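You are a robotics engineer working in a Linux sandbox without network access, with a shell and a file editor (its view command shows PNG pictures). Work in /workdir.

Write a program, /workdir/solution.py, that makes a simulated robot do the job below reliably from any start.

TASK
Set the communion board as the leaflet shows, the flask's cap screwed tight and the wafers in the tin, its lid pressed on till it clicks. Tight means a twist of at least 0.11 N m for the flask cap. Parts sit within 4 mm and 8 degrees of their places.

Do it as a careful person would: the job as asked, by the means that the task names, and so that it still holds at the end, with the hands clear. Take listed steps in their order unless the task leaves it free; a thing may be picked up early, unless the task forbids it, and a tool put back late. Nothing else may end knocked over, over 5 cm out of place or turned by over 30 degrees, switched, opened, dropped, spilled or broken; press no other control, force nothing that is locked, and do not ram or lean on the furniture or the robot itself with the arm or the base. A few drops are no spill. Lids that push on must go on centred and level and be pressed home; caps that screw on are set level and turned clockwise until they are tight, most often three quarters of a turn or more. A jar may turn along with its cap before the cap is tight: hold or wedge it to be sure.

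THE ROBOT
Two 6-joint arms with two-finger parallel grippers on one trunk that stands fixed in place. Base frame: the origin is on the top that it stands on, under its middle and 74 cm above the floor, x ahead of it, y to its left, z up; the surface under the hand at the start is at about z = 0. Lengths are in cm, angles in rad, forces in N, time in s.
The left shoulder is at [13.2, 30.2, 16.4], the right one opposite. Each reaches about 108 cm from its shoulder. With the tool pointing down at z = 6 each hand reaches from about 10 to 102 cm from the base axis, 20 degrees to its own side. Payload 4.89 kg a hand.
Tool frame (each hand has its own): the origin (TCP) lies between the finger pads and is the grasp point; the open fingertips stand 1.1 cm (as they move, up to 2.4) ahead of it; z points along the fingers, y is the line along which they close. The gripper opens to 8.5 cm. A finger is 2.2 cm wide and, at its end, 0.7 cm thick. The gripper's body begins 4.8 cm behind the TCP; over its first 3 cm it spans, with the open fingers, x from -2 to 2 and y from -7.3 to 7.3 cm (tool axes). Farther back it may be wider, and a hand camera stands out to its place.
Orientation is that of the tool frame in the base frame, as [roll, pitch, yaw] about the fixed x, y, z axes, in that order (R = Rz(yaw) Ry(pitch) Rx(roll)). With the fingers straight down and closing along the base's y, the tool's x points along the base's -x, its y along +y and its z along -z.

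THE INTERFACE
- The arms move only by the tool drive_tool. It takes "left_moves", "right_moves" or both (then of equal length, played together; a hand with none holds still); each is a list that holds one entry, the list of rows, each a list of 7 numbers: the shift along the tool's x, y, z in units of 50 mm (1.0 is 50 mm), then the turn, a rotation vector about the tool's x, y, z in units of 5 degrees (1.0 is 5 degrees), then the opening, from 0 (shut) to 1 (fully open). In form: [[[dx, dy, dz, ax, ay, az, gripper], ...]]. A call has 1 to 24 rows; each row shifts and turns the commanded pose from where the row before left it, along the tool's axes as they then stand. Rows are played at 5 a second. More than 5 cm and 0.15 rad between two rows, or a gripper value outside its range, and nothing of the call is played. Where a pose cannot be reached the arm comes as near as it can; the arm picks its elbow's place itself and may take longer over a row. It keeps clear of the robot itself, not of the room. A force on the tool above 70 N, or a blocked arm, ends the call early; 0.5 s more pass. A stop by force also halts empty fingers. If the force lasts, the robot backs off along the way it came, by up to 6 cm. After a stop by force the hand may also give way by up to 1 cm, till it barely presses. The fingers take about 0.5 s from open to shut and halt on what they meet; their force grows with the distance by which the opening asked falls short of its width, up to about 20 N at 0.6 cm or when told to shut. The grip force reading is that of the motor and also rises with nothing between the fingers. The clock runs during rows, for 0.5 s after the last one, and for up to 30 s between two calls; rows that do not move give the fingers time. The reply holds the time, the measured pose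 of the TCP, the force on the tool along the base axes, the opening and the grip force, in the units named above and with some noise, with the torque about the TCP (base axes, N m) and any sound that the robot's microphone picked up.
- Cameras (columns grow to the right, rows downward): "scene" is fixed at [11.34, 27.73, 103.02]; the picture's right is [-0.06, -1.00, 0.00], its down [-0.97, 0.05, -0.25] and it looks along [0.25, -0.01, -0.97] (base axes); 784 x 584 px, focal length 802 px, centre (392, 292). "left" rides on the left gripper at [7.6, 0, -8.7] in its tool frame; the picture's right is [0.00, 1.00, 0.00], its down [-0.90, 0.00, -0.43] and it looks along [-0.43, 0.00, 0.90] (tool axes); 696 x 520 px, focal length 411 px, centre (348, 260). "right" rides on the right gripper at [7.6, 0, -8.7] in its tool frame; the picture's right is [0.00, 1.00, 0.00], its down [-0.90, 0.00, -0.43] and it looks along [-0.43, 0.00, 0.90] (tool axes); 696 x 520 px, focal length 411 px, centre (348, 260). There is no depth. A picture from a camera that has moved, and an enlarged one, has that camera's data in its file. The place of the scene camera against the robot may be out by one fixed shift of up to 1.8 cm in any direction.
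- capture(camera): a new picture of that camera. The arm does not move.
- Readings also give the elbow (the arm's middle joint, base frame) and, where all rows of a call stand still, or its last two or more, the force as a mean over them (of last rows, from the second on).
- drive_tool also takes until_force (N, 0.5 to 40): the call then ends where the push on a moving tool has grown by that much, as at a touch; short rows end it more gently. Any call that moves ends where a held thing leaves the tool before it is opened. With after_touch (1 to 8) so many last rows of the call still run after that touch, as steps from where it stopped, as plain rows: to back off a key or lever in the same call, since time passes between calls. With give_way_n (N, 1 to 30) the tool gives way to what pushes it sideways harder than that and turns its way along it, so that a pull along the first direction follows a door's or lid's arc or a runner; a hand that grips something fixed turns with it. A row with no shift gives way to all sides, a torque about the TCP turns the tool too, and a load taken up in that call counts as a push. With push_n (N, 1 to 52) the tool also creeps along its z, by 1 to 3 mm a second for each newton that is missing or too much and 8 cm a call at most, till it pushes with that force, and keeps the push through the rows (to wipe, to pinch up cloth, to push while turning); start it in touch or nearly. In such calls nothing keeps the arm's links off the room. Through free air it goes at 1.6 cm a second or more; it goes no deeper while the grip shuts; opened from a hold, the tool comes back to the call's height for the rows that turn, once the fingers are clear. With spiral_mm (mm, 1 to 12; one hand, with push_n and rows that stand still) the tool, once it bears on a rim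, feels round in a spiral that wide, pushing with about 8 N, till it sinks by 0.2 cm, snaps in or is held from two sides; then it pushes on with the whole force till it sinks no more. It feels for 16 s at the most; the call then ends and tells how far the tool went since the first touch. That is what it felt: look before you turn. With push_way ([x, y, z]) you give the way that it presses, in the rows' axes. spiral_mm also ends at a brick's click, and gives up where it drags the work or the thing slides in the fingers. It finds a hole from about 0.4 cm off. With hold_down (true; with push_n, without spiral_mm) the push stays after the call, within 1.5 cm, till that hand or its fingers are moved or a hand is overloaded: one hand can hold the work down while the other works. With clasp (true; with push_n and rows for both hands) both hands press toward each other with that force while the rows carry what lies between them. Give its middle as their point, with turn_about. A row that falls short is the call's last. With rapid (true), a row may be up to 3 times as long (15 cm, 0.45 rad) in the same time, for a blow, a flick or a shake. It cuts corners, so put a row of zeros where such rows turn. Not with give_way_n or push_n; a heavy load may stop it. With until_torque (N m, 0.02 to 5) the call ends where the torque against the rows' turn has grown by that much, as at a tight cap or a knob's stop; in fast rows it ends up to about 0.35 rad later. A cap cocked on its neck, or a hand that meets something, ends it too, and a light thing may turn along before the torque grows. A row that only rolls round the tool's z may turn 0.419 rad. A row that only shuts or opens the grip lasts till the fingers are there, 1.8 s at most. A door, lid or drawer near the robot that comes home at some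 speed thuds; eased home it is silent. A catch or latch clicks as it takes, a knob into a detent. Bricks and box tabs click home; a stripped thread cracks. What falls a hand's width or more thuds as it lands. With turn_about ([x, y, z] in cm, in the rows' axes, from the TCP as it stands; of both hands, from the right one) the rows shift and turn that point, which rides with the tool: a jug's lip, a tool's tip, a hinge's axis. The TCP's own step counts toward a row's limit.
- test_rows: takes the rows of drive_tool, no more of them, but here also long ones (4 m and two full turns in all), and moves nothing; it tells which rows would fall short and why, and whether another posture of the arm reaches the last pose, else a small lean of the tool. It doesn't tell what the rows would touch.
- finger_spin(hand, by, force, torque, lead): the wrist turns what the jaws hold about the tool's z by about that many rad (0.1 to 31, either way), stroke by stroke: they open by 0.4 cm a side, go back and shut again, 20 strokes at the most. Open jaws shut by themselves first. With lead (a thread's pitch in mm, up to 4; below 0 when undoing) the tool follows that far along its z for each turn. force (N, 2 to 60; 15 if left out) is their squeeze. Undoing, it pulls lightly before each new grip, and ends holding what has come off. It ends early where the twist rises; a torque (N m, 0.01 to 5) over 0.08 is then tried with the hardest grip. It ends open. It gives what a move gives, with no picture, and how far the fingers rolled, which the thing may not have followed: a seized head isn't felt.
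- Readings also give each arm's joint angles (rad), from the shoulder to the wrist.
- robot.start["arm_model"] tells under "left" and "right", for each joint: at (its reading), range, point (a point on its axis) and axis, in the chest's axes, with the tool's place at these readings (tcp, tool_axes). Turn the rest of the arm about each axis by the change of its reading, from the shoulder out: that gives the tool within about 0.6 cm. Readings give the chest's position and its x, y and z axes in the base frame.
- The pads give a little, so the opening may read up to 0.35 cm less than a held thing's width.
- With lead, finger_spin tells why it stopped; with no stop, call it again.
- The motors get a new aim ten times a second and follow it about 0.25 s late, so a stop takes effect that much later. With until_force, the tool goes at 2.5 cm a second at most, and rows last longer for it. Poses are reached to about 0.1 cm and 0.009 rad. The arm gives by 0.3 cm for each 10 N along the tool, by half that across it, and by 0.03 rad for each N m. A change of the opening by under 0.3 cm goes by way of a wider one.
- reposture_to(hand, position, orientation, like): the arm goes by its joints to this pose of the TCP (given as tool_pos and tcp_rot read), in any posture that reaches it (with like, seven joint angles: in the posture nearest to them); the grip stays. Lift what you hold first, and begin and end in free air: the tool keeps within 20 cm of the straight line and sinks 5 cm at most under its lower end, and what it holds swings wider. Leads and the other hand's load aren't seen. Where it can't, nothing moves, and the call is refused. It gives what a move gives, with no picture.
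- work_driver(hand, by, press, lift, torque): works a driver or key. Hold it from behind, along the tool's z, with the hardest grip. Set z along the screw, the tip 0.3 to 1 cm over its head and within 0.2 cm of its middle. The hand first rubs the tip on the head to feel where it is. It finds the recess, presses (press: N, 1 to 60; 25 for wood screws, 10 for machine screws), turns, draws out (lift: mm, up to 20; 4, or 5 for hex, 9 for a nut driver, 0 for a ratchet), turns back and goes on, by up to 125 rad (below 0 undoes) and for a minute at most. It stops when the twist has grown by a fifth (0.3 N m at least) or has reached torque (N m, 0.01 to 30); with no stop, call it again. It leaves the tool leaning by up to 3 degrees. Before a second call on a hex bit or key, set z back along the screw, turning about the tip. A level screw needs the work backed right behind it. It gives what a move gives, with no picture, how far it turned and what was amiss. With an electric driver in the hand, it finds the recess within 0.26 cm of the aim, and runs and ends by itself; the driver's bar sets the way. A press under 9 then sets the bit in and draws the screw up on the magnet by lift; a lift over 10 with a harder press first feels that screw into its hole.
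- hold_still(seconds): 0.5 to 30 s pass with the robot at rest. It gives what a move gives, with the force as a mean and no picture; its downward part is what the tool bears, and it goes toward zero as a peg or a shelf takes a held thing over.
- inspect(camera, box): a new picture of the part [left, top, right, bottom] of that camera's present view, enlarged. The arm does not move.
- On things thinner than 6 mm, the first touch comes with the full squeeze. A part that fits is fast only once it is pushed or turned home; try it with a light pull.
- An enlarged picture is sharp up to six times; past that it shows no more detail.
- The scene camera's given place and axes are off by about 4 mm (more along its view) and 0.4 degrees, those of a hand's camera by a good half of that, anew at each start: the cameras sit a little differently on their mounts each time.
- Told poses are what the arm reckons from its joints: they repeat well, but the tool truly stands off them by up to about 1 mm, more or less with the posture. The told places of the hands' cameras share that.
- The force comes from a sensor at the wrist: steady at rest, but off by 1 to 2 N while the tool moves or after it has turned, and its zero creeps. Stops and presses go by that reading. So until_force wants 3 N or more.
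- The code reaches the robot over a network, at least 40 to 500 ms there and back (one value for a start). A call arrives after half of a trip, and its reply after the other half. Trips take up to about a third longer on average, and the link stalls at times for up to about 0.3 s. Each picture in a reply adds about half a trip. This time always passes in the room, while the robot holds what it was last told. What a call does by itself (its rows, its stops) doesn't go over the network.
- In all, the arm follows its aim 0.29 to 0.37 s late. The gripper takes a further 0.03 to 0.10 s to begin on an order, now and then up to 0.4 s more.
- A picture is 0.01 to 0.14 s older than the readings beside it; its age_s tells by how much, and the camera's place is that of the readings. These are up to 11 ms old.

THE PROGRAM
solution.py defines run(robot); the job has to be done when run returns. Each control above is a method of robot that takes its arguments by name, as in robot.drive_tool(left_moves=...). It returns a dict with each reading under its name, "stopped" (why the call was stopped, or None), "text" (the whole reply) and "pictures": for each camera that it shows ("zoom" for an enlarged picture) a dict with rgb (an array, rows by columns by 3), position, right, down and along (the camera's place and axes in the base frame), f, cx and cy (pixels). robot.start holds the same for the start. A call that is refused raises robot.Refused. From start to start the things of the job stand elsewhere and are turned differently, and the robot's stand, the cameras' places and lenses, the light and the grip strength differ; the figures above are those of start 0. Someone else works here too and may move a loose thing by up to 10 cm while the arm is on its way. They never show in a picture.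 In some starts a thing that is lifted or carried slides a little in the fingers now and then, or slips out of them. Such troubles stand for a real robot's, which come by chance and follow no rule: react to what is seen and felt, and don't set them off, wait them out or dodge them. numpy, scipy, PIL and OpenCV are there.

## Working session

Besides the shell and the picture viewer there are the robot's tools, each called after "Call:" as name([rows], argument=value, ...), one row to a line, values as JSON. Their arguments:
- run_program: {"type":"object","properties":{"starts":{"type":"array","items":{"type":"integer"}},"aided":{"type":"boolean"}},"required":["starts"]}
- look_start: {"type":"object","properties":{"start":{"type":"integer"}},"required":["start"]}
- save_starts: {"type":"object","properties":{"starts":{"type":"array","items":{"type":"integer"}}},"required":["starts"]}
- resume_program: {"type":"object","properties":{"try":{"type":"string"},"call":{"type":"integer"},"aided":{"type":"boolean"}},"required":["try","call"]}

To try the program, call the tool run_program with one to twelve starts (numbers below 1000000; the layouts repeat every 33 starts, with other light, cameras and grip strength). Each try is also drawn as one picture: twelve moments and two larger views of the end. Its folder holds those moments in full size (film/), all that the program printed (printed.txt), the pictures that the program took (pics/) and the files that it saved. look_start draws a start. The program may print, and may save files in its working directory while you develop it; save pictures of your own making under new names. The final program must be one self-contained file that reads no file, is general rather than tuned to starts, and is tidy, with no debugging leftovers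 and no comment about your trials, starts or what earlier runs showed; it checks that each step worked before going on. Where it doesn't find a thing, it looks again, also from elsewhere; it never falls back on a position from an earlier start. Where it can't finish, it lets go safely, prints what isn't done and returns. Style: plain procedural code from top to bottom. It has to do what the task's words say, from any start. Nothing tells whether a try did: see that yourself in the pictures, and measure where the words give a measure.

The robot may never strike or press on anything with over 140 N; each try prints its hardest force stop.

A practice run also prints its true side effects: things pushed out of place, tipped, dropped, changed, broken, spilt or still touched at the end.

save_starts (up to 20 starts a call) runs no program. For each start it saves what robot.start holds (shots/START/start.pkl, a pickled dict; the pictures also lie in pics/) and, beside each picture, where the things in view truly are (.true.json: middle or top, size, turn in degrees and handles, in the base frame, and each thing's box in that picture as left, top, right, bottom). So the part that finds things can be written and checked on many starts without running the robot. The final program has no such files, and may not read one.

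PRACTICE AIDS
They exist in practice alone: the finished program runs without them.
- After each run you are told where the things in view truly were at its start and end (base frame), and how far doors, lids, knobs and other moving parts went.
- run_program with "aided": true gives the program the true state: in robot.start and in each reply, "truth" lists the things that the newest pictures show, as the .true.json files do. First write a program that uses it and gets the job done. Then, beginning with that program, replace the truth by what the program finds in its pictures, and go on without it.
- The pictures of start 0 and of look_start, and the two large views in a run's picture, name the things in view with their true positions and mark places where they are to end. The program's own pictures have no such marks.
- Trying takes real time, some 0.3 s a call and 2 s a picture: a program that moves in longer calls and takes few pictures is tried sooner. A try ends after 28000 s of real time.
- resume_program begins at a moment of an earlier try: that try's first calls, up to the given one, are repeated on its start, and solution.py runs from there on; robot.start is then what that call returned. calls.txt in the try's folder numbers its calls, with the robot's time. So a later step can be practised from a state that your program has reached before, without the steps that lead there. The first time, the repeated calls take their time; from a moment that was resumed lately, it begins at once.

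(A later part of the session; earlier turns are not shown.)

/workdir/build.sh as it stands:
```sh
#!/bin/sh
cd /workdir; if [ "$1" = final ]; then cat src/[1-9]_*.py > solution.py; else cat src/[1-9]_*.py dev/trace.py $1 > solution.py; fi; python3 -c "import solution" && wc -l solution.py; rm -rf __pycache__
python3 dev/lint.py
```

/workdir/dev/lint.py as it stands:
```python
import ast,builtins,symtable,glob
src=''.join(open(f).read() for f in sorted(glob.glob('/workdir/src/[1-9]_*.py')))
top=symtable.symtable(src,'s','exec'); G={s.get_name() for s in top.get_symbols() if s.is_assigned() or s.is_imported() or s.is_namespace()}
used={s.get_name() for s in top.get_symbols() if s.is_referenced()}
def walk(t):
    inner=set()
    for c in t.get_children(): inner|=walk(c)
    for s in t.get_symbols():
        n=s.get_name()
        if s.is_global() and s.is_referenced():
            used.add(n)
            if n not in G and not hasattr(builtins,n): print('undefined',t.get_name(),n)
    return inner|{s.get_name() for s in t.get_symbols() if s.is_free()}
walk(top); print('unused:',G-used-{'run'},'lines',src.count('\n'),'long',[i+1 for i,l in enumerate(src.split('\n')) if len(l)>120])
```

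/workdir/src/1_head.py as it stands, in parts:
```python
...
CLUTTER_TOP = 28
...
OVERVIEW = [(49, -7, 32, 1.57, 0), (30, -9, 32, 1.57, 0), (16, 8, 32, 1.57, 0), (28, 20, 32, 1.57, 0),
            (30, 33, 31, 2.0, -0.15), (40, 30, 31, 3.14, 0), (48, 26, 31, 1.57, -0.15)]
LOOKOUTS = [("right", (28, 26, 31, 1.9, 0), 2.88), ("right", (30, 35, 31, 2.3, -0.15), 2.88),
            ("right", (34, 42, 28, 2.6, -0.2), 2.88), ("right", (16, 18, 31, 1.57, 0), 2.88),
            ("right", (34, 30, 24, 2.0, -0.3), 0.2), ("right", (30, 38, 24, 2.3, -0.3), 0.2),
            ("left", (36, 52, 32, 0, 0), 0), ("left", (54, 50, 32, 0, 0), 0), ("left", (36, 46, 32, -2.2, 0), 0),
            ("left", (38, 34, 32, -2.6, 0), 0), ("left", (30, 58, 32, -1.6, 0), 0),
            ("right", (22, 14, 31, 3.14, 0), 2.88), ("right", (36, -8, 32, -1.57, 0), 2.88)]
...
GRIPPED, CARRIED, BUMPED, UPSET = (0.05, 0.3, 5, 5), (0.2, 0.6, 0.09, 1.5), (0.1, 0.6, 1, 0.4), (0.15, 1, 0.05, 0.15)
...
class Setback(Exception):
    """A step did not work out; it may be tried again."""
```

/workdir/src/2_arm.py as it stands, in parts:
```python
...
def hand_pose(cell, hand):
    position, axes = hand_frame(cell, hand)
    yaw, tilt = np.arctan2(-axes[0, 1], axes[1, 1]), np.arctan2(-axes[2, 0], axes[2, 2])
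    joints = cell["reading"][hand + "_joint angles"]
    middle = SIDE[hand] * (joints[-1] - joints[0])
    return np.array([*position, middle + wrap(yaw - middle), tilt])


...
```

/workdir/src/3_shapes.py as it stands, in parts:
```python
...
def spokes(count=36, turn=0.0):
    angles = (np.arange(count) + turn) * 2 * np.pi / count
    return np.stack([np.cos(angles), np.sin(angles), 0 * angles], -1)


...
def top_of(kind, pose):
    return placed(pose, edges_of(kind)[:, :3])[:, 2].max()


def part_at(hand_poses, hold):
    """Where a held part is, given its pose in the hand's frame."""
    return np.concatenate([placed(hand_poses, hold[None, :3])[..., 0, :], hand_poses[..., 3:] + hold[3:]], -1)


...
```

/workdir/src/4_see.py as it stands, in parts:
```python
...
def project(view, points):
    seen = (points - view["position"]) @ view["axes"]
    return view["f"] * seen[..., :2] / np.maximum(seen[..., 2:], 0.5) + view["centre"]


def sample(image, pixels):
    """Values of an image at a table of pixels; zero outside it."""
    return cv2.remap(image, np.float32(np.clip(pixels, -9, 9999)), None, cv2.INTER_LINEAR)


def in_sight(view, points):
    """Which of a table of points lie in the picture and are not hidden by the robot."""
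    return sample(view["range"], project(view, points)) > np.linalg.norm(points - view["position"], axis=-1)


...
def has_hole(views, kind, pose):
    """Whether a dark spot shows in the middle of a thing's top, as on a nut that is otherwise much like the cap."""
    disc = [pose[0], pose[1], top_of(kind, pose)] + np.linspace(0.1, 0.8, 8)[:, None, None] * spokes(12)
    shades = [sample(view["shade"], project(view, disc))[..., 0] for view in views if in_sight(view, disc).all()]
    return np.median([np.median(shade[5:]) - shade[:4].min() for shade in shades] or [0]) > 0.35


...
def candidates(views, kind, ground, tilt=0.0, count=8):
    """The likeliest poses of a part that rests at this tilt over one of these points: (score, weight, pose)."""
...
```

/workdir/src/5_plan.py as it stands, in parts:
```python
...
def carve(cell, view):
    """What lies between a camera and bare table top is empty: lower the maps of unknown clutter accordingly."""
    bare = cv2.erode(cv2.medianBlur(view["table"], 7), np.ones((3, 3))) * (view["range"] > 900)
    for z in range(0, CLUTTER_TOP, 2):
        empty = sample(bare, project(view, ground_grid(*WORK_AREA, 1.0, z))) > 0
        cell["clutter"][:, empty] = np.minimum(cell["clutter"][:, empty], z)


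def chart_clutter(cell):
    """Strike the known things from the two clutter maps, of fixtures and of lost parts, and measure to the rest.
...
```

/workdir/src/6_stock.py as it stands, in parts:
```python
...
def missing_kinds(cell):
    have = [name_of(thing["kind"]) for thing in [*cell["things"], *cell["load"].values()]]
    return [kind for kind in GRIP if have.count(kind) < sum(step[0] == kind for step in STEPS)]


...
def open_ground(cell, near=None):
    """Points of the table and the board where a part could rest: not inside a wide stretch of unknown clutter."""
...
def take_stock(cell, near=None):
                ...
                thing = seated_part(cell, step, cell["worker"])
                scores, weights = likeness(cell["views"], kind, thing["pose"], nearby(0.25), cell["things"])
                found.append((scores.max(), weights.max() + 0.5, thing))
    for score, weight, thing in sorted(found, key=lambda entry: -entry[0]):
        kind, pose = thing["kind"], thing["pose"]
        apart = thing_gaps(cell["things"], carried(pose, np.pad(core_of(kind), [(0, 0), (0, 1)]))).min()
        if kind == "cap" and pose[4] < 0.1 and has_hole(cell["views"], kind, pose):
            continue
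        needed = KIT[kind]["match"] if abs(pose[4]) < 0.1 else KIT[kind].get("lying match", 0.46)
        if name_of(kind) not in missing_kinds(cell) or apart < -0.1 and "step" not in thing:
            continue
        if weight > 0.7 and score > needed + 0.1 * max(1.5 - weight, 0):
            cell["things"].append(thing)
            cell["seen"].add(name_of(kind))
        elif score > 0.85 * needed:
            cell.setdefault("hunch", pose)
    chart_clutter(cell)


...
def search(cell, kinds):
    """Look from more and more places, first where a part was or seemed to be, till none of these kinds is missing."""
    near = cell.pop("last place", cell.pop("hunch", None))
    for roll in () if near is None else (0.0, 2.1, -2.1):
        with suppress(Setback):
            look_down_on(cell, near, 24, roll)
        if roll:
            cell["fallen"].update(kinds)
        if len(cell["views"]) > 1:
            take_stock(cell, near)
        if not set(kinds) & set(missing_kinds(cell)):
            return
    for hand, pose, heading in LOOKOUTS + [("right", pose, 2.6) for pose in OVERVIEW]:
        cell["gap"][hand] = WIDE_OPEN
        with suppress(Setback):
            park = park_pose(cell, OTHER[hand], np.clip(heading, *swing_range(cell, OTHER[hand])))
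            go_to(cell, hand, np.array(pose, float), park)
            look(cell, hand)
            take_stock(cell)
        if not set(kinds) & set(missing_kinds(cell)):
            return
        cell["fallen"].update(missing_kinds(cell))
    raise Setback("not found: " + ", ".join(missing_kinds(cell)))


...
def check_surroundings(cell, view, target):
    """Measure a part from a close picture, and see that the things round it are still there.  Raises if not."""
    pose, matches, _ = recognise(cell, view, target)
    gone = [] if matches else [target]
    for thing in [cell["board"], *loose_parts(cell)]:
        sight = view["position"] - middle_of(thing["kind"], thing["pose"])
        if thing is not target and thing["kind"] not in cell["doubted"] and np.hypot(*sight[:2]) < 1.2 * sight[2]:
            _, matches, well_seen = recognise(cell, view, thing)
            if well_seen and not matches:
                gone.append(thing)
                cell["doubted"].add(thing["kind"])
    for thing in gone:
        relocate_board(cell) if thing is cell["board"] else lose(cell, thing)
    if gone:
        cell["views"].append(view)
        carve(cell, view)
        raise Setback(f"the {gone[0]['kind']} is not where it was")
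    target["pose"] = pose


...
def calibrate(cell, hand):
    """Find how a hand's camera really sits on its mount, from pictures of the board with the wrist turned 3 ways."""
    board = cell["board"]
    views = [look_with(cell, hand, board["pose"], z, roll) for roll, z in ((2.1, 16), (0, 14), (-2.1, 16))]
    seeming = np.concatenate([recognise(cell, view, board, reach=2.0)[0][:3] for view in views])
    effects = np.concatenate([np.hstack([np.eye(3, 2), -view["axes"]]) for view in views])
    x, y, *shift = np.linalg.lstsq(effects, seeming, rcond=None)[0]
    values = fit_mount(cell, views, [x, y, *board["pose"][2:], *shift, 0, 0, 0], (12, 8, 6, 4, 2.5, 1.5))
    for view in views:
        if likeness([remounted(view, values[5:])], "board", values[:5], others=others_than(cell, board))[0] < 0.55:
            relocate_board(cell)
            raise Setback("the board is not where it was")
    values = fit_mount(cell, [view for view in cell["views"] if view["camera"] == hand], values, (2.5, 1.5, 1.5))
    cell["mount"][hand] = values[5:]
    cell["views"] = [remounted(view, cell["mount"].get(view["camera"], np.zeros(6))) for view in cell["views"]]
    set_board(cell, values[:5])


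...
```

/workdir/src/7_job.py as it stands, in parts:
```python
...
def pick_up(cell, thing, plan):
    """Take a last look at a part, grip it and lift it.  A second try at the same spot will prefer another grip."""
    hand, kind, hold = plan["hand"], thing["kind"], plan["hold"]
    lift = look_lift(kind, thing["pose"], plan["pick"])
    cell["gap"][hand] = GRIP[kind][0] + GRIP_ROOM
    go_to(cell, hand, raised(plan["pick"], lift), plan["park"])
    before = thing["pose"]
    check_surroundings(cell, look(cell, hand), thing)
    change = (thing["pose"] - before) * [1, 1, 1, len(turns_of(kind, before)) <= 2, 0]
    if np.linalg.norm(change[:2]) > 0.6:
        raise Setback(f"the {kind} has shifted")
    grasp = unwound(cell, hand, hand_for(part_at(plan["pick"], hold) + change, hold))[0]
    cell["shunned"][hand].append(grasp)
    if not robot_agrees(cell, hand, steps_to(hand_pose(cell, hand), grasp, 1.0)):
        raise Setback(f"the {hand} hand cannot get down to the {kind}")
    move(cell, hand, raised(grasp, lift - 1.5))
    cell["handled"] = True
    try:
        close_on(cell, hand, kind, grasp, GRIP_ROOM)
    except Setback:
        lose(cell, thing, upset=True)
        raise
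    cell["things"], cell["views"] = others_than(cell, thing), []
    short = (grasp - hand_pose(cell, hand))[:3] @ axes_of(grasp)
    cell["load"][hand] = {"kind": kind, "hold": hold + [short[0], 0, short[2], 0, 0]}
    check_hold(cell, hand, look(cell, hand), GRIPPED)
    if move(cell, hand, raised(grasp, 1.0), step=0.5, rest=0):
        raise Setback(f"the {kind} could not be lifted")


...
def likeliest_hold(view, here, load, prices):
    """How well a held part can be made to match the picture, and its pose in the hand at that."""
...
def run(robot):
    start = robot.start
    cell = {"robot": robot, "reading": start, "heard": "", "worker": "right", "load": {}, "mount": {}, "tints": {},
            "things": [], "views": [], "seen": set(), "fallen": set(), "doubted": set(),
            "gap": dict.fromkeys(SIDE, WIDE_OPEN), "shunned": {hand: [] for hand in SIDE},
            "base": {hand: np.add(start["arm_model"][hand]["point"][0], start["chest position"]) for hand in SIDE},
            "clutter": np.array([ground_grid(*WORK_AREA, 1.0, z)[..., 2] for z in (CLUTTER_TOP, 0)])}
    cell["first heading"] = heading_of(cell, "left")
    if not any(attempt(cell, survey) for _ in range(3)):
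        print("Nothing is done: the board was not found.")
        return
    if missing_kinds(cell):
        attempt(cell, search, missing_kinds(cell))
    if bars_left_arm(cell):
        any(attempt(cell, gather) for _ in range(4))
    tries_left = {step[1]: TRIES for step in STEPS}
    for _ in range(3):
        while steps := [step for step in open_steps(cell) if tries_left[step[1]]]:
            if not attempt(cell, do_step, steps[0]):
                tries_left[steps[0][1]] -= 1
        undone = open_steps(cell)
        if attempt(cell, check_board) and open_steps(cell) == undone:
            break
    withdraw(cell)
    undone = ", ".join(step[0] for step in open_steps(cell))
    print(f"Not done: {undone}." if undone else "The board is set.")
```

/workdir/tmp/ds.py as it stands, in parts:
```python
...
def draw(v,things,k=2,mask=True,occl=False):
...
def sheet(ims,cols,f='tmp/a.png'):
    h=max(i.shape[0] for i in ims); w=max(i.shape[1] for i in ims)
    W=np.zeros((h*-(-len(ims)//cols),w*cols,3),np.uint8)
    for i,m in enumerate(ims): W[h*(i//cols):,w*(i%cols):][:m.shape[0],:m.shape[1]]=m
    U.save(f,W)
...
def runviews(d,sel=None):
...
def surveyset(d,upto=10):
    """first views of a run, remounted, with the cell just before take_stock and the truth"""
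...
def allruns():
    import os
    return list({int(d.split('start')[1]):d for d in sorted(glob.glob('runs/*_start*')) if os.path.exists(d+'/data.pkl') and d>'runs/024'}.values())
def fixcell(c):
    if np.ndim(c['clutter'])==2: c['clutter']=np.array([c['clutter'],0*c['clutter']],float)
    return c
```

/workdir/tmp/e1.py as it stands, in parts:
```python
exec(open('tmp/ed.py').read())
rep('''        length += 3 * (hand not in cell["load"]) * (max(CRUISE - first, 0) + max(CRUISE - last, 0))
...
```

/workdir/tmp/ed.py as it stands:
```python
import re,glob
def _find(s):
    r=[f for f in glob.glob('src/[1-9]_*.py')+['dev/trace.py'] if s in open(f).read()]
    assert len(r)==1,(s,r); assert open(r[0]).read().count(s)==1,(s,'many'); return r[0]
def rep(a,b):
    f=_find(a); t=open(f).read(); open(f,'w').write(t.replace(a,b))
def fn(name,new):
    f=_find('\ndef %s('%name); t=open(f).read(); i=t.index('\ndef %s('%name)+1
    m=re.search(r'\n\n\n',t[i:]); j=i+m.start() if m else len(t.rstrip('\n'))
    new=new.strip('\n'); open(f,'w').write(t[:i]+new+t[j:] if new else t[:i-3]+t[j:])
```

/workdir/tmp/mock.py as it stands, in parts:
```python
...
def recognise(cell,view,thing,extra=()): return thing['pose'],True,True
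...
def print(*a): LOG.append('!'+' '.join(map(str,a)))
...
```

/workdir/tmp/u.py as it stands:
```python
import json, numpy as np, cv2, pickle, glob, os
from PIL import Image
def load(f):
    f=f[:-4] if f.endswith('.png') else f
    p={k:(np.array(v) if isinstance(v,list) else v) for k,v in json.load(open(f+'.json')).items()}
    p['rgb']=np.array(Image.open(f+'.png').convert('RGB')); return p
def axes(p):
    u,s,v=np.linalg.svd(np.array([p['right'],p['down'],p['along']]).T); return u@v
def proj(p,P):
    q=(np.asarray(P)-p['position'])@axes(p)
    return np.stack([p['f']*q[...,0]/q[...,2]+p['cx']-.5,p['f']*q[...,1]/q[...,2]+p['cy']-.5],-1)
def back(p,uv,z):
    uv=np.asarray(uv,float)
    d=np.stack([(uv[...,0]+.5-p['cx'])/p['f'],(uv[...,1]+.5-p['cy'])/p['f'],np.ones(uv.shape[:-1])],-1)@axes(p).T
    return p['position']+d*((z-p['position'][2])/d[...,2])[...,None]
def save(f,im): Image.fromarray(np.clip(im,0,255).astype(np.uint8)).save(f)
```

```bash
cd /workdir && python3 - <<'E'
exec(open('tmp/ed.py').read())
rep('KIT[kind].get("lying match", 0.46)','KIT[kind].get("lying match", 0.45)')
rep('score > needed + 0.1 * max(1.5 - weight, 0)','score > needed + 0.15 * max(1.5 - weight, 0)')
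rep('''    for hand, pose, heading in LOOKOUTS + [("right", pose, 2.6) for pose in OVERVIEW]:
''','''    everywhere = LOOKOUTS + [("right", pose, 2.6) for pose in OVERVIEW]
    for hand, pose, heading in everywhere if cell["vain searches"] < 2 else ():
''')
rep('''        cell["fallen"].update(missing_kinds(cell))
    raise Setback(''','''        cell["fallen"].update(missing_kinds(cell))
    cell["vain searches"] += 1
    raise Setback(''')
rep('''"fallen": set(), "doubted": set(),
''','''"fallen": set(), "doubted": set(), "vain searches": 0,
''')
E
./build.sh; cat > tmp/q.py <<'E'
exec(open('tmp/ds.py').read())
from multiprocessing import Pool
def hole(views, kind, pose):
    disc = [pose[0], pose[1], top_of(kind, pose)] + np.linspace(0.1, 0.8, 8)[:, None, None] * spokes(12)
    shades = [sample(view["shade"], project(view, disc))[..., 0] for view in views if in_sight(view, disc).all()]
    return np.array([np.median(shade[5:]) - shade[:4].min() for shade in shades] or [0])
def one(d):
    cell,V,T=surveyset(d); cell['clutter']=np.full(cell['clutter'].shape[-2:],CLUTTER_TOP); fixcell(cell)
    for v in V: carve(cell,v)
    chart_clutter(cell); out=[]
    cap=[t for t in T if t['kind']=='cap']
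    for sc,w,p in candidates(V,'cap',open_ground(cell)):
        if sc>.45 and w>.7:
            true=any(np.linalg.norm(t['pose'][:2]-p[:2])<1 for t in cap)
            if true or not any(np.linalg.norm(t['pose'][:2]-p[:2])<4 for t in T): out.append(('cap' if true else 'nut',np.median(hole(V,'cap',p)),sc,w,p[:2].round(),hole(V,'cap',p).round(2),d))
    for v in runviews(d,lambda p:p['by']=='pick_up' and p['call']<130 and not p['cell']['load']):
        for t in v['cell']['things']:
            if t['kind']=='cap' and 'step' not in t and np.linalg.norm(hand_pose(v['cell'],v['camera'])[:2]-t['pose'][:2])<2:
                p,m,_=recognise(v['cell'],v,t)
                if m: out.append(('close',hole([v],'cap',p)[0],d))
    return out
if __name__=='__main__':
    with Pool(2) as p: A=sum(p.map(one,[d for d in allruns() if d>'runs/033']),[])
    for k,s in (('cap',-1),('nut',1),('close',-1)):
        L=sorted([a for a in A if a[0]==k],key=lambda a:s*a[1]); print(k,len(L))
        for a in L[:6]: print('  ',*[np.round(x,2) if not isinstance(x,str) else x for x in a])
E
time python3 tmp/q.py
```

```text
1867 solution.py
unused: set() lines 1807 long []
cap 58
   cap 0.16 0.85 2.75 [ 8. 28.] [0.25 0.07] runs/038_start1040
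   cap 0.13 0.88 6.88 [26. 35.] [0.04 0.07 0.14 0.19 0.46 0.13 0.03] runs/042_start2018
   cap 0.1 0.71 2.69 [14. 34.] [0.11 0.1  0.1  0.15] runs/042_start2027
   cap 0.1 0.71 3.14 [14. 34.] [0.1  0.09 0.11 0.14] runs/039_start1037
   cap 0.1 0.93 8.28 [13. 24.] [0.31 0.29 0.02 0.03 0.03 0.1  0.34] runs/040_start1030
   cap 0.09 0.93 1.99 [45. 50.] [0.04 0.09 0.12] runs/033_start108
nut 7
   nut 0.41 0.66 0.74 [ 1. 73.] [0.4  0.43] runs/041_start2015
   nut 0.64 0.5 0.85 [ 1. 69.] [0.64] runs/042_start2021
   nut 0.74 0.68 0.79 [ 1. 68.] [0.7  0.79] runs/041_start2038
   nut 0.76 0.62 0.83 [ 0. 69.] [0.76] runs/038_start1064
   nut 0.81 0.7 0.87 [ 0. 69.] [0.86 0.81 0.71] runs/042_start2019
   nut 0.83 0.56 0.81 [ 0. 68.] [0.95 0.7 ] runs/040_start1038
close 61
   close 0.38 runs/040_start1026
   close 0.25 runs/041_start2035
   close 0.21 runs/039_start1037
   close 0.19 runs/033_start99
   close 0.19 runs/041_start2024
   close 0.18 runs/038_start1025
real	2m2.739s
user	3m33.126s
sys	0m3.405s
```

```bash
cd /workdir && sed -i 's/for shade in shades\] or \[0\]) > 0.35/for shade in shades] or [0]) > 0.28/' src/4_see.py && sed -n '/\[61 114\]/,/\[82 155\]/p' runs/042_start2020/log.txt | cut -c1-150; cat > tmp/q.py <<'E'
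exec(open('tmp/ds.py').read())
V=runviews('runs/042_start2020',lambda p:58<=p['call']<=76)
ims=[]
for v in V:
    c=v['cell']; h=v['camera']; here=hand_pose(c,h); load=c['load'][h]
    for pr in (CARRIED,UPSET):
        s,hold=likeliest_hold(v,here,load,pr); print(v['call'],here,s,hold-load['hold'])
    ims.append(draw(v,[dict(kind='flask',pose=part_at(here,hold))],k=1,mask=False))
sheet(ims,2)
E
python3 tmp/q.py
```

```text
[61 114]   hold G flask [0.1  0.15 0.   0.   0.  ] 0.43 gap 3.52
[67 123] !! SETBACK the flask does not sit properly in the fingers
[72 136]   hold C flask [-0.09 -0.1  -2.7   0.    0.  ] 0.43 gap 3.48
[73 136]     l {'until_force': 25} [12.0, 16.1, 8.02] F [0.1, 0.2, -0.1] Tz 0.02 g 3.48   
[74 140]     l {'until_force': 25} [11.96, 16.05, 7.99] F [0.0, -0.1, -1.6] Tz 0.0 g 3.48   
[75 141]     l {'until_force': 25} [12.03, 15.98, 7.97] F [0.0, -0.1, -0.5] Tz -0.01 g 3.48   
[75 142]   landing [11.99 16.05  7.41 -2.75 -0.  ]
[76 142]     l {'until_force': 4} [11.98, 16.05, 7.2] F [-0.4, -0.4, -0.2] Tz 0.0 g 3.48   
[82 155]   see board [ 0.02 -0.01 -0.01  0.  ] 0.80/1.9 
61 [35.45  49.98   4.71  -1.267 -0.   ] 0.3492516246873889 [-0.    0.15  0.1   0.    0.  ]
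61 [35.45  49.98   4.71  -1.267 -0.   ] 0.29325162468738886 [-0.    0.15  0.1   0.    0.  ]
67 [29.04  27.79  10.87   1.025  0.004] 0.10411005883488958 [ 0.01  0.   -2.4   0.    0.  ]
67 [29.04  27.79  10.87   1.025  0.004] 0.1441100588348896 [ 0.01  0.   -2.4   0.    0.  ]
72 [12.08  16.05   8.64  -2.741  0.004] 0.2577860692536818 [-0.089 -0.1   -2.7    0.     0.   ]
72 [12.08  16.05   8.64  -2.741  0.004] 0.2787200884457119 [ 0.262 -0.05  -2.592  0.    -0.06 ]
```

View /workdir/tmp/a.png

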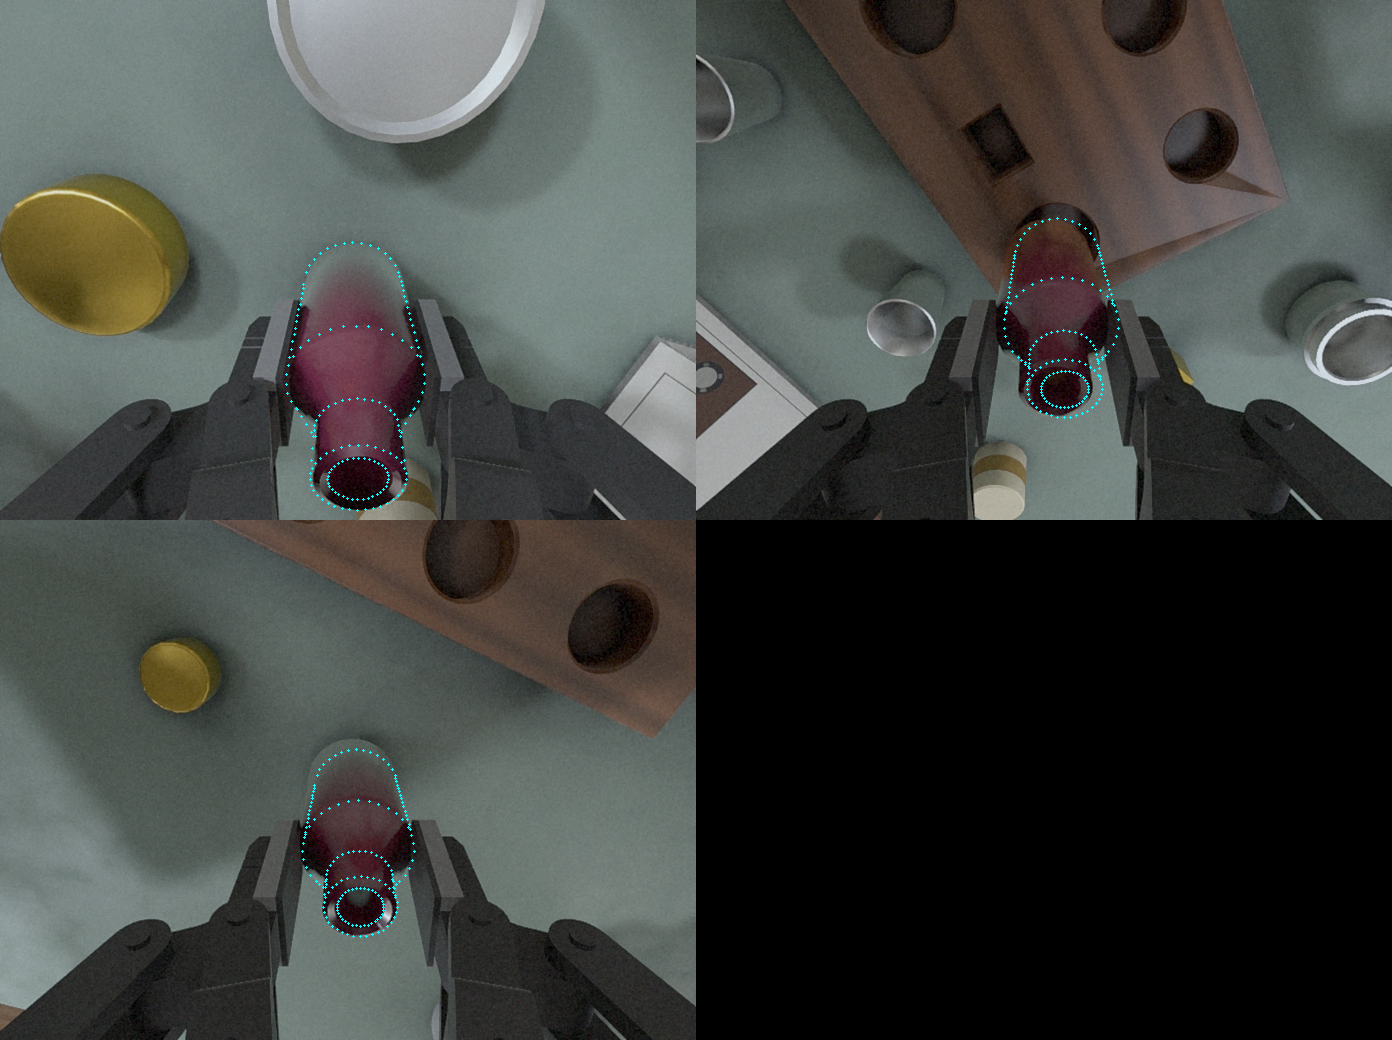

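```bash
cd /workdir && python3 - <<'E'
exec(open('tmp/ed.py').read())
rep('''f"the {gone[0]['kind']} is not where it was"''','''f"the {gone[0]['kind']} did not show where last seen"''')
rep('''f"the {kind} has shifted"''','''f"the {kind} showed a little off the place last seen"''')
rep('''does not sit properly in the fingers''','''did not sit properly in the fingers''')
rep('''Setback("the board is not where it was")''','''Setback("the board did not show where last seen")''')
E
./build.sh; cp -r src tmp/src_bak3
```

```text
1867 solution.py
unused: set() lines 1807 long []
```

Call:
run_program(starts=[2032,2036,2039,2040,2041,2042,2043,2044,2045,2047,2050,2056])

```text
start 2032: the program ran to its end; ended at 684 s after 449 calls; force stops 0; side effects: none; picture: runs/043_start2032/film.png
truly, at the start (base frame, cm): communion board middle [24.9, 10.1, 1.2], turned 153.0 degrees; communion cup middle [48.3, 43.6, 1.9], turned -151.0 degrees; communion cup middle [45.4, 12.2, 1.9], turned -132.0 degrees; communion cup middle [43.0, -5.1, 1.9], turned 162.0 degrees; communion cup middle [47.2, 18.2, 1.9], turned 161.0 degrees; juice flask middle [30.3, 29.2, 3.9], turned -27.0 degrees; bread tin middle [31.4, 36.8, 1.5], turned 52.0 degrees; wafer pack middle [23.8, 39.6, 1.7], turned -178.0 degrees; footed plate middle [40.3, 35.7, 1.7], turned 80.0 degrees; brass cross middle [43.3, 25.2, 5.3], turned 90.0 degrees; flask cap middle [41.3, 48.0, 0.8], turned 59.0 degrees; bible stand leaflet middle [45.4, 76.0, 13.3], turned -90.0 degrees; communion leaflet middle [61.9, 20.5, 13.3], turned -90.0 degrees; ink cartridge middle [41.5, -12.2, 5.0], turned -90.0 degrees; marker leaflet middle [61.9, -23.0, 13.3], turned -90.0 degrees; ink cartridge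 middle [41.5, -17.8, 5.0], turned -90.0 degrees
truly, at the end (base frame, cm): communion board middle [25.0, 10.1, 1.2], turned 153.0 degrees; communion cup middle [19.3, 17.6, 2.7], turned 51.0 degrees; communion cup middle [29.4, 12.5, 2.7], turned -144.0 degrees; communion cup middle [34.3, 10.0, 2.7], turned 166.0 degrees; communion cup middle [24.4, 15.1, 2.7], turned -75.0 degrees; juice flask middle [31.8, 3.2, 4.7], turned 155.0 degrees; footed plate middle [22.2, 8.1, 2.5], turned 83.0 degrees; brass cross middle [27.3, 5.5, 6.1], turned -27.0 degrees; flask cap middle [31.8, 3.2, 8.2], turned -132.0 degrees; tin lid middle [15.8, 11.5, 4.1], turned -130.0 degrees
The board is set.

start 2036: the program ran to its end; ended at 773 s after 460 calls; force stops 0; side effects: none; picture: runs/043_start2036/film.png
truly, at the start (base frame, cm): communion board middle [30.2, 15.0, 1.2], turned -87.0 degrees; communion cup middle [41.6, 24.4, 1.9], turned 172.0 degrees; communion cup middle [42.8, -0.6, 1.9], turned -80.0 degrees; communion cup middle [7.3, 19.8, 1.9], turned -171.0 degrees; communion cup middle [43.5, 5.8, 1.9], turned 108.0 degrees; juice flask middle [22.3, 35.1, 1.8], turned -141.0 degrees; bread tin middle [29.0, 33.6, 1.5], turned -38.0 degrees; wafer pack middle [47.0, 12.5, 1.7], turned -143.0 degrees; footed plate middle [35.3, 51.6, 1.7], turned -23.0 degrees; brass cross middle [41.6, 18.8, 5.3], turned -41.0 degrees; flask cap middle [42.6, 32.6, 0.8], turned 92.0 degrees; tin lid middle [23.0, 47.3, 0.9], turned -89.0 degrees; ink cartridge middle [41.5, -7.2, 5.0], turned -90.0 degrees; bible stand leaflet middle [45.4, 81.0, 13.3], turned -90.0 degrees; ink cartridge middle [41.5, -12.8, 5.0], turned -90.0 degrees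; notched side middle [24.1, 88.0, 7.6], turned -90.0 degrees
truly, at the end (base frame, cm): communion board middle [30.2, 15.0, 1.2], turned -87.0 degrees; communion cup middle [25.6, 23.2, 2.7], turned -171.0 degrees; communion cup middle [26.1, 12.0, 2.7], turned -79.0 degrees; communion cup middle [26.5, 6.5, 2.7], turned 177.0 degrees; communion cup middle [25.9, 17.5, 2.7], turned 55.0 degrees; juice flask middle [32.7, 24.4, 4.7], turned 63.0 degrees; bread tin middle [33.7, 6.5, 2.3], turned -64.0 degrees; footed plate middle [33.3, 13.6, 2.5], turned -20.0 degrees; brass cross middle [32.9, 19.4, 6.1], turned 93.0 degrees; flask cap middle [32.7, 24.4, 8.2], turned -117.0 degrees; tin lid middle [33.7, 6.5, 4.1], turned -132.0 degrees
The board is set.

start 2039: the program ran to its end; ended at 814 s after 459 calls; force stops 0; side effects: none; picture: runs/043_start2039/film.png
truly, at the start (base frame, cm): communion board middle [17.9, 13.2, 1.2], turned 1.0 degrees; communion cup middle [47.3, 12.3, 1.9], turned 76.0 degrees; communion cup middle [40.0, 15.2, 1.9], turned 130.0 degrees; communion cup middle [32.6, 25.6, 1.9], turned 62.0 degrees; communion cup middle [40.5, 23.4, 1.9], turned -31.0 degrees; juice flask middle [42.0, 5.4, 3.9], turned -55.0 degrees; bread tin middle [40.8, 35.8, 1.5], turned 151.0 degrees; wafer pack middle [28.7, 38.1, 1.7], turned 115.0 degrees; footed plate middle [21.9, 29.3, 1.7], turned 21.0 degrees; brass cross middle [34.0, 33.7, 5.3], turned -85.0 degrees; flask cap middle [36.4, 43.8, 0.8], turned 25.0 degrees; ink cartridge middle [41.5, -7.2, 5.0], turned -90.0 degrees; bible stand leaflet middle [45.4, 81.0, 13.3], turned -90.0 degrees; ink cartridge middle [41.5, -12.8, 5.0], turned -90.0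 degrees; cartridge block middle [41.5, -10.0, 1.4], turned -90.0 degrees; filling stand middle [29.0, -9.0, 1.9], turned -90.0 degrees
truly, at the end (base frame, cm): communion board middle [17.9, 13.2, 1.2], turned 1.0 degrees; communion cup middle [26.3, 9.2, 2.7], turned -134.0 degrees; communion cup middle [20.9, 9.2, 2.7], turned 145.0 degrees; communion cup middle [9.7, 8.9, 2.7], turned 123.0 degrees; communion cup middle [15.3, 9.0, 2.7], turned -73.0 degrees; juice flask middle [8.8, 16.0, 4.7], turned 129.0 degrees; bread tin middle [26.7, 16.5, 2.3], turned -117.0 degrees; wafer pack middle [26.7, 16.4, 2.9], turned 127.0 degrees; footed plate middle [19.5, 16.3, 2.5], turned 22.0 degrees; brass cross middle [13.7, 16.2, 6.1], turned 1.0 degrees; flask cap middle [8.8, 16.0, 8.2], turned 82.0 degrees; tin lid middle [26.7, 16.5, 4.1], turned 150.0 degrees
Setback: the tin did not show where last seen.
Setback: the right hand has no clear way to [20. 40.  6.].
The board is set.

start 2040: the program ran to its end; ended at 1653 s after 609 calls; force stops 0; side effects: none; picture: runs/043_start2040/film.png
truly, at the start (base frame, cm): communion board middle [30.0, 14.5, 1.2], turned -90.0 degrees; communion cup middle [46.6, 10.4, 1.9], turned 132.0 degrees; communion cup middle [47.9, -3.0, 1.9], turned 49.0 degrees; communion cup middle [42.0, 1.4, 1.9], turned 26.0 degrees; juice flask middle [40.9, 28.5, 3.9], turned -178.0 degrees; bread tin middle [27.8, 41.4, 1.5], turned 82.0 degrees; wafer pack middle [17.7, 22.2, 1.7], turned 127.0 degrees; footed plate middle [42.2, 49.0, 1.7], turned -16.0 degrees; brass cross middle [48.0, 24.4, 5.3], turned 134.0 degrees; flask cap middle [28.1, 49.2, 0.8], turned 51.0 degrees; tin lid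 middle [39.8, 35.9, 0.9], turned -141.0 degrees; marker leaflet middle [61.9, -18.0, 13.3], turned -90.0 degrees; ink cartridge middle [41.5, -7.2, 5.0], turned -90.0 degrees; communion leaflet middle [61.6, 30.6, 13.3], turned -90.0 degrees; ink cartridge middle [41.5, -12.8, 5.0], turned -90.0 degrees; cartridge block middle [41.5, -10.0, 1.4], turned -90.0 degrees
truly, at the end (base frame, cm): communion board middle [30.0, 14.5, 1.2], turned -90.0 degrees; communion cup middle [25.7, 6.2, 2.7], turned -125.0 degrees; communion cup middle [25.8, 22.9, 2.7], turned 133.0 degrees; communion cup middle [25.8, 11.7, 2.7], turned -56.0 degrees; communion cup middle [25.8, 17.3, 2.7], turned -19.0 degrees; juice flask middle [33.0, 23.8, 4.7], turned 129.0 degrees; bread tin middle [33.0, 5.8, 2.3], turned 68.0 degrees; footed plate middle [36.3, 35.4, 1.7], turned -119.0 degrees; brass cross middle [33.0, 18.7, 6.1], turned -90.0 degrees; flask cap middle [33.0, 23.8, 8.2], turned -114.0 degrees; tin lid middle [33.0, 5.8, 4.1], turned -156.0 degrees
Setback: the plate slipped out of the fingers.
Setback: the plate did not show where last seen.
Setback: the plate did not show where last seen.
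Setback: the plate did not show where last seen.
Setback: the plate did not show where last seen.
Setback: the plate did not show where last seen.
Setback: the plate did not show where last seen.
Not done: plate.

start 2041: the program ran to its end; ended at 803 s after 438 calls; force stops 0; side effects: none; picture: runs/043_start2041/film.png
truly, at the start (base frame, cm): communion board middle [24.7, 8.2, 1.2], turned 176.0 degrees; communion cup middle [46.8, 51.7, 1.9], turned -27.0 degrees; communion cup middle [26.1, 26.7, 1.9], turned 104.0 degrees; communion cup middle [42.5, 7.3, 1.9], turned 18.0 degrees; communion cup middle [35.6, 20.9, 1.9], turned 34.0 degrees; juice flask middle [34.1, 27.2, 3.9], turned -60.0 degrees; bread tin middle [18.7, 23.7, 1.5], turned -51.0 degrees; wafer pack middle [41.2, 34.5, 1.7], turned 177.0 degrees; footed plate middle [36.5, 42.4, 1.7], turned -66.0 degrees; brass cross middle [45.1, 17.2, 5.3], turned 16.0 degrees; flask cap middle [35.5, 54.1, 0.8], turned -110.0 degrees; marker leaflet middle [61.9, -18.0, 13.3], turned -90.0 degrees; ink cartridge middle [41.5, -7.2, 5.0], turned -90.0 degrees; ink cartridge middle [41.5, -12.8, 5.0], turned -90.0 degrees; cartridge block middle [41.5, -10.0, 1.4], turned -90.0 degrees; marker cap middle [45.5, -22.0, 1.7], turned 90.0 degrees
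truly, at the end (base frame, cm): communion board middle [24.7, 8.2, 1.2], turned 176.0 degrees; communion cup middle [16.6, 13.0, 2.7], turned 150.0 degrees; communion cup middle [27.8, 12.2, 2.7], turned 53.0 degrees; communion cup middle [22.2, 12.5, 2.7], turned 134.0 degrees; communion cup middle [33.3, 11.8, 2.7], turned -61.0 degrees; juice flask middle [33.7, 4.5, 4.7], turned 157.0 degrees; footed plate middle [22.9, 5.3, 2.5], turned -85.0 degrees; brass cross middle [28.7, 5.0, 6.1], turned -4.0 degrees; flask cap middle [33.7, 4.5, 8.2], turned 121.0 degrees; tin lid middle [15.7, 5.8, 4.1], turned -119.0 degrees
Setback: the lid did not show where last seen.
The board is set.

start 2042: the program ran to its end; ended at 824 s after 452 calls; force stops 0; side effects: none; picture: runs/043_start2042/film.png
truly, at the start (base frame, cm): communion board middle [22.3, 11.3, 1.2], turned -84.0 degrees; communion cup middle [18.4, 42.7, 1.9], turned -48.0 degrees; communion cup middle [34.1, 18.9, 1.9], turned 152.0 degrees; communion cup middle [41.9, -6.0, 1.9], turned -170.0 degrees; communion cup middle [41.7, 21.5, 1.9], turned 132.0 degrees; juice flask middle [43.4, 0.5, 3.9], turned 77.0 degrees; bread tin middle [6.8, 25.0, 1.5], turned 164.0 degrees; wafer pack middle [24.7, 35.0, 1.7], turned 96.0 degrees; footed plate middle [38.9, 47.8, 1.7], turned 68.0 degrees; brass cross middle [28.9, 28.8, 5.3], turned 157.0 degrees; flask cap middle [35.9, 26.3, 0.8], turned -134.0 degrees; tin lid middle [38.4, 34.7, 0.9], turned 131.0 degrees; bible stand leaflet middle [40.4, 76.0, 13.3], turned -90.0 degrees; notched side middle [19.1, 83.0, 7.6], turned -90.0 degrees; notched side middle [19.1, 89.0, 7.6], turned -90.0 degrees; parts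 block middle [19.0, 89.5, 0.9], turned -90.0 degrees
truly, at the end (base frame, cm): communion board middle [22.4, 11.2, 1.2], turned -84.0 degrees; communion cup middle [19.1, 2.4, 2.7], turned 47.0 degrees; communion cup middle [17.3, 19.1, 2.7], turned 100.0 degrees; communion cup middle [18.5, 8.1, 2.7], turned 43.0 degrees; communion cup middle [17.9, 13.5, 2.7], turned -162.0 degrees; juice flask middle [24.4, 20.6, 4.7], turned -32.0 degrees; bread tin middle [26.3, 2.8, 2.3], turned -11.0 degrees; footed plate middle [25.5, 10.0, 2.5], turned 44.0 degrees; brass cross middle [24.9, 15.7, 6.1], turned -84.0 degrees; flask cap middle [24.4, 20.6, 8.2], turned 19.0 degrees; tin lid middle [26.3, 2.8, 4.1], turned 77.0 degrees
The board is set.

start 2043: the program ran to its end; ended at 835 s after 442 calls; force stops 0; side effects: none; picture: runs/043_start2043/film.png
truly, at the start (base frame, cm): communion board middle [23.4, 12.2, 1.2], turned -178.0 degrees; communion cup middle [48.0, 15.6, 1.9], turned -173.0 degrees; communion cup middle [48.7, -5.7, 1.9], turned -179.0 degrees; communion cup middle [41.9, 4.2, 1.9], turned -62.0 degrees; communion cup middle [45.3, 23.6, 1.9], turned 123.0 degrees; juice flask middle [35.6, 27.5, 3.9], turned 29.0 degrees; bread tin middle [44.6, 40.0, 1.5], turned 152.0 degrees; wafer pack middle [31.8, 39.1, 1.7], turned 41.0 degrees; footed plate middle [15.7, 25.8, 1.7], turned -11.0 degrees; brass cross middle [28.7, 50.5, 5.3], turned -177.0 degrees; flask cap middle [47.6, 29.4, 0.8], turned -92.0 degrees; tin lid middle [22.4, 36.7, 0.9], turned 50.0 degrees; communion leaflet middle [61.9, 25.5, 13.3], turned -90.0 degrees; ink cartridge middle [41.5, -7.2, 5.0], turned -90.0 degrees; ink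 cartridge middle [41.5, -12.8, 5.0], turned -90.0 degrees; cartridge block middle [41.5, -10.0, 1.4], turned -90.0 degrees
truly, at the end (base frame, cm): communion board middle [23.4, 12.3, 1.2], turned -178.0 degrees; communion cup middle [20.5, 16.3, 2.7], turned 173.0 degrees; communion cup middle [15.0, 16.2, 2.7], turned 32.0 degrees; communion cup middle [31.7, 16.7, 2.7], turned -16.0 degrees; communion cup middle [26.0, 16.5, 2.7], turned 152.0 degrees; juice flask middle [32.7, 9.6, 4.7], turned -139.0 degrees; footed plate middle [22.0, 9.2, 2.5], turned 7.0 degrees; brass cross middle [27.7, 9.3, 6.1], turned -179.0 degrees; flask cap middle [32.7, 9.6, 8.2], turned 48.0 degrees; tin lid middle [14.8, 9.1, 4.1], turned 73.0 degrees
The board is set.

start 2044: the program ran to its end; ended at 842 s after 552 calls; force stops 0; side effects: none; picture: runs/043_start2044/film.png
truly, at the start (base frame, cm): communion board middle [18.7, 19.9, 1.2], turned -8.0 degrees; communion cup middle [39.2, 4.5, 1.9], turned -111.0 degrees; communion cup middle [40.7, 14.7, 1.9], turned -68.0 degrees; communion cup middle [28.8, 7.8, 1.9], turned -67.0 degrees; communion cup middle [27.2, -0.4, 1.9], turned -67.0 degrees; juice flask middle [38.6, 21.0, 3.9], turned -90.0 degrees; bread tin middle [25.1, 35.0, 1.5], turned 106.0 degrees; wafer pack middle [38.0, 26.8, 1.7], turned 71.0 degrees; footed plate middle [37.4, 35.8, 1.7], turned 13.0 degrees; brass cross middle [31.1, 45.9, 5.3], turned -138.0 degrees; flask cap middle [45.3, 7.4, 0.8], turned -83.0 degrees; tin lid middle [40.1, 46.0, 0.9], turned 126.0 degrees; ink cartridge middle [41.5, -12.2, 5.0], turned -90.0 degrees; bible stand leaflet middle [45.4, 76.0, 13.3], turned -90.0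 degrees; ink cartridge middle [41.5, -17.8, 5.0], turned -90.0 degrees; cartridge block middle [41.5, -15.0, 1.4], turned -90.0 degrees
truly, at the end (base frame, cm): communion board middle [18.6, 19.7, 1.2], turned -8.0 degrees; communion cup middle [26.3, 14.5, 2.7], turned 76.0 degrees; communion cup middle [9.8, 16.7, 2.7], turned 13.0 degrees; communion cup middle [15.3, 15.9, 2.7], turned -14.0 degrees; communion cup middle [20.8, 15.1, 2.7], turned -60.0 degrees; juice flask middle [9.9, 24.0, 4.7], turned 32.0 degrees; bread tin middle [27.7, 21.6, 2.3], turned -157.0 degrees; wafer pack middle [27.7, 21.4, 2.9], turned 79.0 degrees; footed plate middle [20.5, 22.5, 2.5], turned 105.0 degrees; brass cross middle [14.8, 23.3, 6.1], turned -8.0 degrees; flask cap middle [9.9, 24.0, 8.2], turned 76.0 degrees; tin lid middle [27.7, 21.6, 4.1], turned 117.0 degrees
Setback: the plate slipped out of the fingers.
The board is set.

start 2045: the program ran to its end; ended at 613 s after 423 calls; force stops 0; side effects: none; picture: runs/043_start2045/film.png
truly, at the start (base frame, cm): communion board middle [31.7, 13.3, 1.2], turned -95.0 degrees; communion cup middle [33.1, 46.1, 1.9], turned -92.0 degrees; communion cup middle [17.1, 22.6, 1.9], turned 108.0 degrees; communion cup middle [45.9, 19.4, 1.9], turned -80.0 degrees; communion cup middle [46.7, 5.6, 1.9], turned 110.0 degrees; juice flask middle [34.4, 30.5, 3.9], turned -127.0 degrees; bread tin middle [43.1, 34.2, 1.5], turned 150.0 degrees; wafer pack middle [22.7, 47.3, 1.7], turned 100.0 degrees; footed plate middle [44.3, 45.4, 1.7], turned -149.0 degrees; brass cross middle [35.0, 40.2, 5.3], turned 48.0 degrees; flask cap middle [25.9, 32.0, 0.8], turned 99.0 degrees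; tin lid middle [20.3, 39.9, 0.9], turned 151.0 degrees; ink cartridge middle [41.5, -7.2, 5.0], turned -90.0 degrees; bible stand leaflet middle [45.4, 81.0, 13.3], turned -90.0 degrees; notched side middle [24.1, 88.0, 7.6], turned -90.0 degrees; ink cartridge middle [41.5, -12.8, 5.0], turned -90.0 degrees
truly, at the end (base frame, cm): communion board middle [31.7, 13.3, 1.2], turned -95.0 degrees; communion cup middle [26.8, 5.2, 2.7], turned 82.0 degrees; communion cup middle [28.3, 22.0, 2.7], turned 132.0 degrees; communion cup middle [27.7, 16.5, 2.7], turned -42.0 degrees; communion cup middle [27.3, 11.0, 2.7], turned 15.0 degrees; juice flask middle [35.5, 22.2, 4.7], turned 158.0 degrees; bread tin middle [34.0, 4.4, 2.3], turned 66.0 degrees; wafer pack middle [34.0, 4.6, 2.9], turned -114.0 degrees; footed plate middle [34.6, 11.5, 2.5], turned -124.0 degrees; brass cross middle [35.1, 17.2, 6.1], turned 85.0 degrees; flask cap middle [35.5, 22.2, 8.2], turned -97.0 degrees; tin lid middle [34.0, 4.4, 4.1], turned -96.0 degrees
The board is set.

start 2047: the program ran to its end; ended at 771 s after 519 calls; force stops 0; side effects: none; picture: runs/043_start2047/film.png
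truly, at the start (base frame, cm): communion board middle [30.0, 14.5, 1.2], turned -90.0 degrees; communion cup middle [42.6, 32.3, 1.9], turned -173.0 degrees; communion cup middle [43.0, 25.3, 1.9], turned 116.0 degrees; communion cup middle [40.6, 17.2, 1.9], turned -65.0 degrees; communion cup middle [42.7, 2.5, 1.9], turned -85.0 degrees; juice flask middle [43.2, 47.3, 3.9], turned 151.0 degrees; bread tin middle [13.5, 17.8, 1.5], turned -137.0 degrees; wafer pack middle [47.5, 53.9, 1.7], turned 5.0 degrees; footed plate middle [30.3, 41.4, 1.7], turned -26.0 degrees; brass cross middle [25.3, 33.4, 5.3], turned -158.0 degrees; flask cap middle [34.5, 52.7, 0.8], turned -116.0 degrees; tin lid middle [19.5, 47.1, 0.9], turned 89.0 degrees; notched side middle [24.1, 88.0, 7.6], turned -90.0 degrees; notched side middle [24.1, 94.0, 7.6], turned -90.0 degrees; oak plinth middle [21.5, 69.0, 2.2], turned -90.0 degrees; ledge bar middle [7.5, 69.0, 0.7], turned -88.0 degrees
truly, at the end (base frame, cm): communion board middle [30.0, 14.6, 1.2], turned -90.0 degrees; communion cup middle [25.8, 22.9, 2.7], turned -128.0 degrees; communion cup middle [25.8, 17.3, 2.7], turned 116.0 degrees; communion cup middle [25.8, 11.8, 2.7], turned -23.0 degrees; communion cup middle [25.9, 6.1, 2.7], turned -70.0 degrees; juice flask middle [33.1, 23.8, 4.7], turned 22.0 degrees; bread tin middle [33.0, 5.8, 2.3], turned 161.0 degrees; footed plate middle [33.0, 12.9, 2.5], turned -41.0 degrees; brass cross middle [33.0, 18.7, 6.1], turned -90.0 degrees; flask cap middle [33.1, 23.8, 8.2], turned 100.0 degrees; tin lid middle [33.0, 5.8, 4.1], turned -137.0 degrees
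The board is set.

start 2050: the program ran to its end; ended at 737 s after 492 calls; force stops 0; side effects: none; picture: runs/043_start2050/film.png
truly, at the start (base frame, cm): communion board middle [31.0, 16.0, 1.2], turned -88.0 degrees; communion cup middle [54.4, 53.2, 1.9], turned 58.0 degrees; communion cup middle [28.6, 33.5, 1.9], turned 74.0 degrees; communion cup middle [46.9, 9.6, 1.9], turned -11.0 degrees; communion cup middle [44.1, 21.9, 1.9], turned -63.0 degrees; juice flask middle [42.9, 30.5, 3.9], turned -164.0 degrees; wafer pack middle [47.3, 15.0, 1.7], turned 97.0 degrees; footed plate middle [37.7, 43.4, 1.7], turned 145.0 degrees; brass cross middle [24.1, 43.1, 5.3], turned -15.0 degrees; tin lid middle [17.4, 14.8, 0.9], turned 78.0 degrees; ink cartridge middle [41.5, -7.2, 5.0], turned -90.0 degrees; bible stand leaflet middle [45.4, 81.0, 13.3], turned -90.0 degrees; communion leaflet middle [62.0, 27.0, 13.3], turned -90.0 degrees; ink cartridge middle [41.5, -12.8, 5.0], turned -90.0 degrees; cartridge block middle [41.5, -10.0, 1.4], turned -90.0 degrees; filling stand middle [29.0, -9.0, 1.9], turned -90.0 degrees
truly, at the end (base frame, cm): communion board middle [31.0, 16.0, 1.2], turned -88.0 degrees; communion cup middle [27.1, 7.5, 2.7], turned -14.0 degrees; communion cup middle [26.9, 13.0, 2.7], turned 44.0 degrees; communion cup middle [26.6, 18.6, 2.7], turned 53.0 degrees; communion cup middle [26.5, 24.2, 2.7], turned -64.0 degrees; juice flask middle [33.8, 25.3, 4.7], turned -27.0 degrees; bread tin middle [34.3, 7.3, 2.3], turned -129.0 degrees; footed plate middle [34.0, 14.5, 2.5], turned 134.0 degrees; brass cross middle [33.8, 20.2, 6.1], turned 91.0 degrees; flask cap middle [33.8, 25.3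, 8.2], turned -111.0 degrees; tin lid middle [34.3, 7.3, 4.1], turned 49.0 degrees
Setback: the right hand has no clear way to [17. 26.  6.].
The board is set.

start 2056: the program ran to its end; ended at 830 s after 498 calls; force stops 0; side effects: none; picture: runs/043_start2056/film.png
truly, at the start (base frame, cm): communion board middle [25.4, 11.0, 1.2], turned -90.0 degrees; communion cup middle [42.4, 46.1, 1.9], turned -102.0 degrees; communion cup middle [10.6, 30.3, 1.9], turned 140.0 degrees; communion cup middle [37.9, 7.8, 1.9], turned -173.0 degrees; communion cup middle [42.5, -0.9, 1.9], turned -8.0 degrees; juice flask middle [31.7, 45.8, 3.9], turned -48.0 degrees; bread tin middle [30.6, 37.8, 1.5], turned 37.0 degrees; wafer pack middle [22.5, 43.3, 1.7], turned -127.0 degrees; footed plate middle [38.6, 18.1, 1.7], turned 39.0 degrees; brass cross middle [22.9, 36.6, 5.3], turned 26.0 degrees; flask cap middle [36.1, 30.0, 0.8], turned 127.0 degrees; communion leaflet middle [56.9, 20.5, 13.3], turned -90.0 degrees; ink cartridge middle [36.5, -12.2, 5.0], turned -90.0 degrees; ink cartridge middle [36.5, -17.8, 5.0], turned -90.0 degrees; cartridge block middle [36.5, -15.0, 1.4], turned -90.0 degrees; marker leaflet middle [56.9, -23.0, 13.3], turned -90.0 degrees
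truly, at the end (base frame, cm): communion board middle [25.4, 11.0, 1.2], turned -90.0 degrees; communion cup middle [21.3, 13.8, 2.7], turned -101.0 degrees; communion cup middle [21.2, 2.6, 2.7], turned -58.0 degrees; communion cup middle [21.3, 19.4, 2.7], turned -114.0 degrees; communion cup middle [21.3, 8.3, 2.7], turned -126.0 degrees; juice flask middle [28.5, 20.2, 4.7], turned -146.0 degrees; bread tin middle [28.4, 2.2, 2.3], turned 142.0 degrees; footed plate middle [28.4, 9.4, 2.5], turned 7.0 degrees; brass cross middle [28.5, 15.1, 6.1], turned -90.0 degrees; flask cap middle [28.5, 20.2, 8.2], turned 22.0 degrees; tin lid middle [28.4, 2.2, 4.2], turned -25.0 degrees
The board is set.
```

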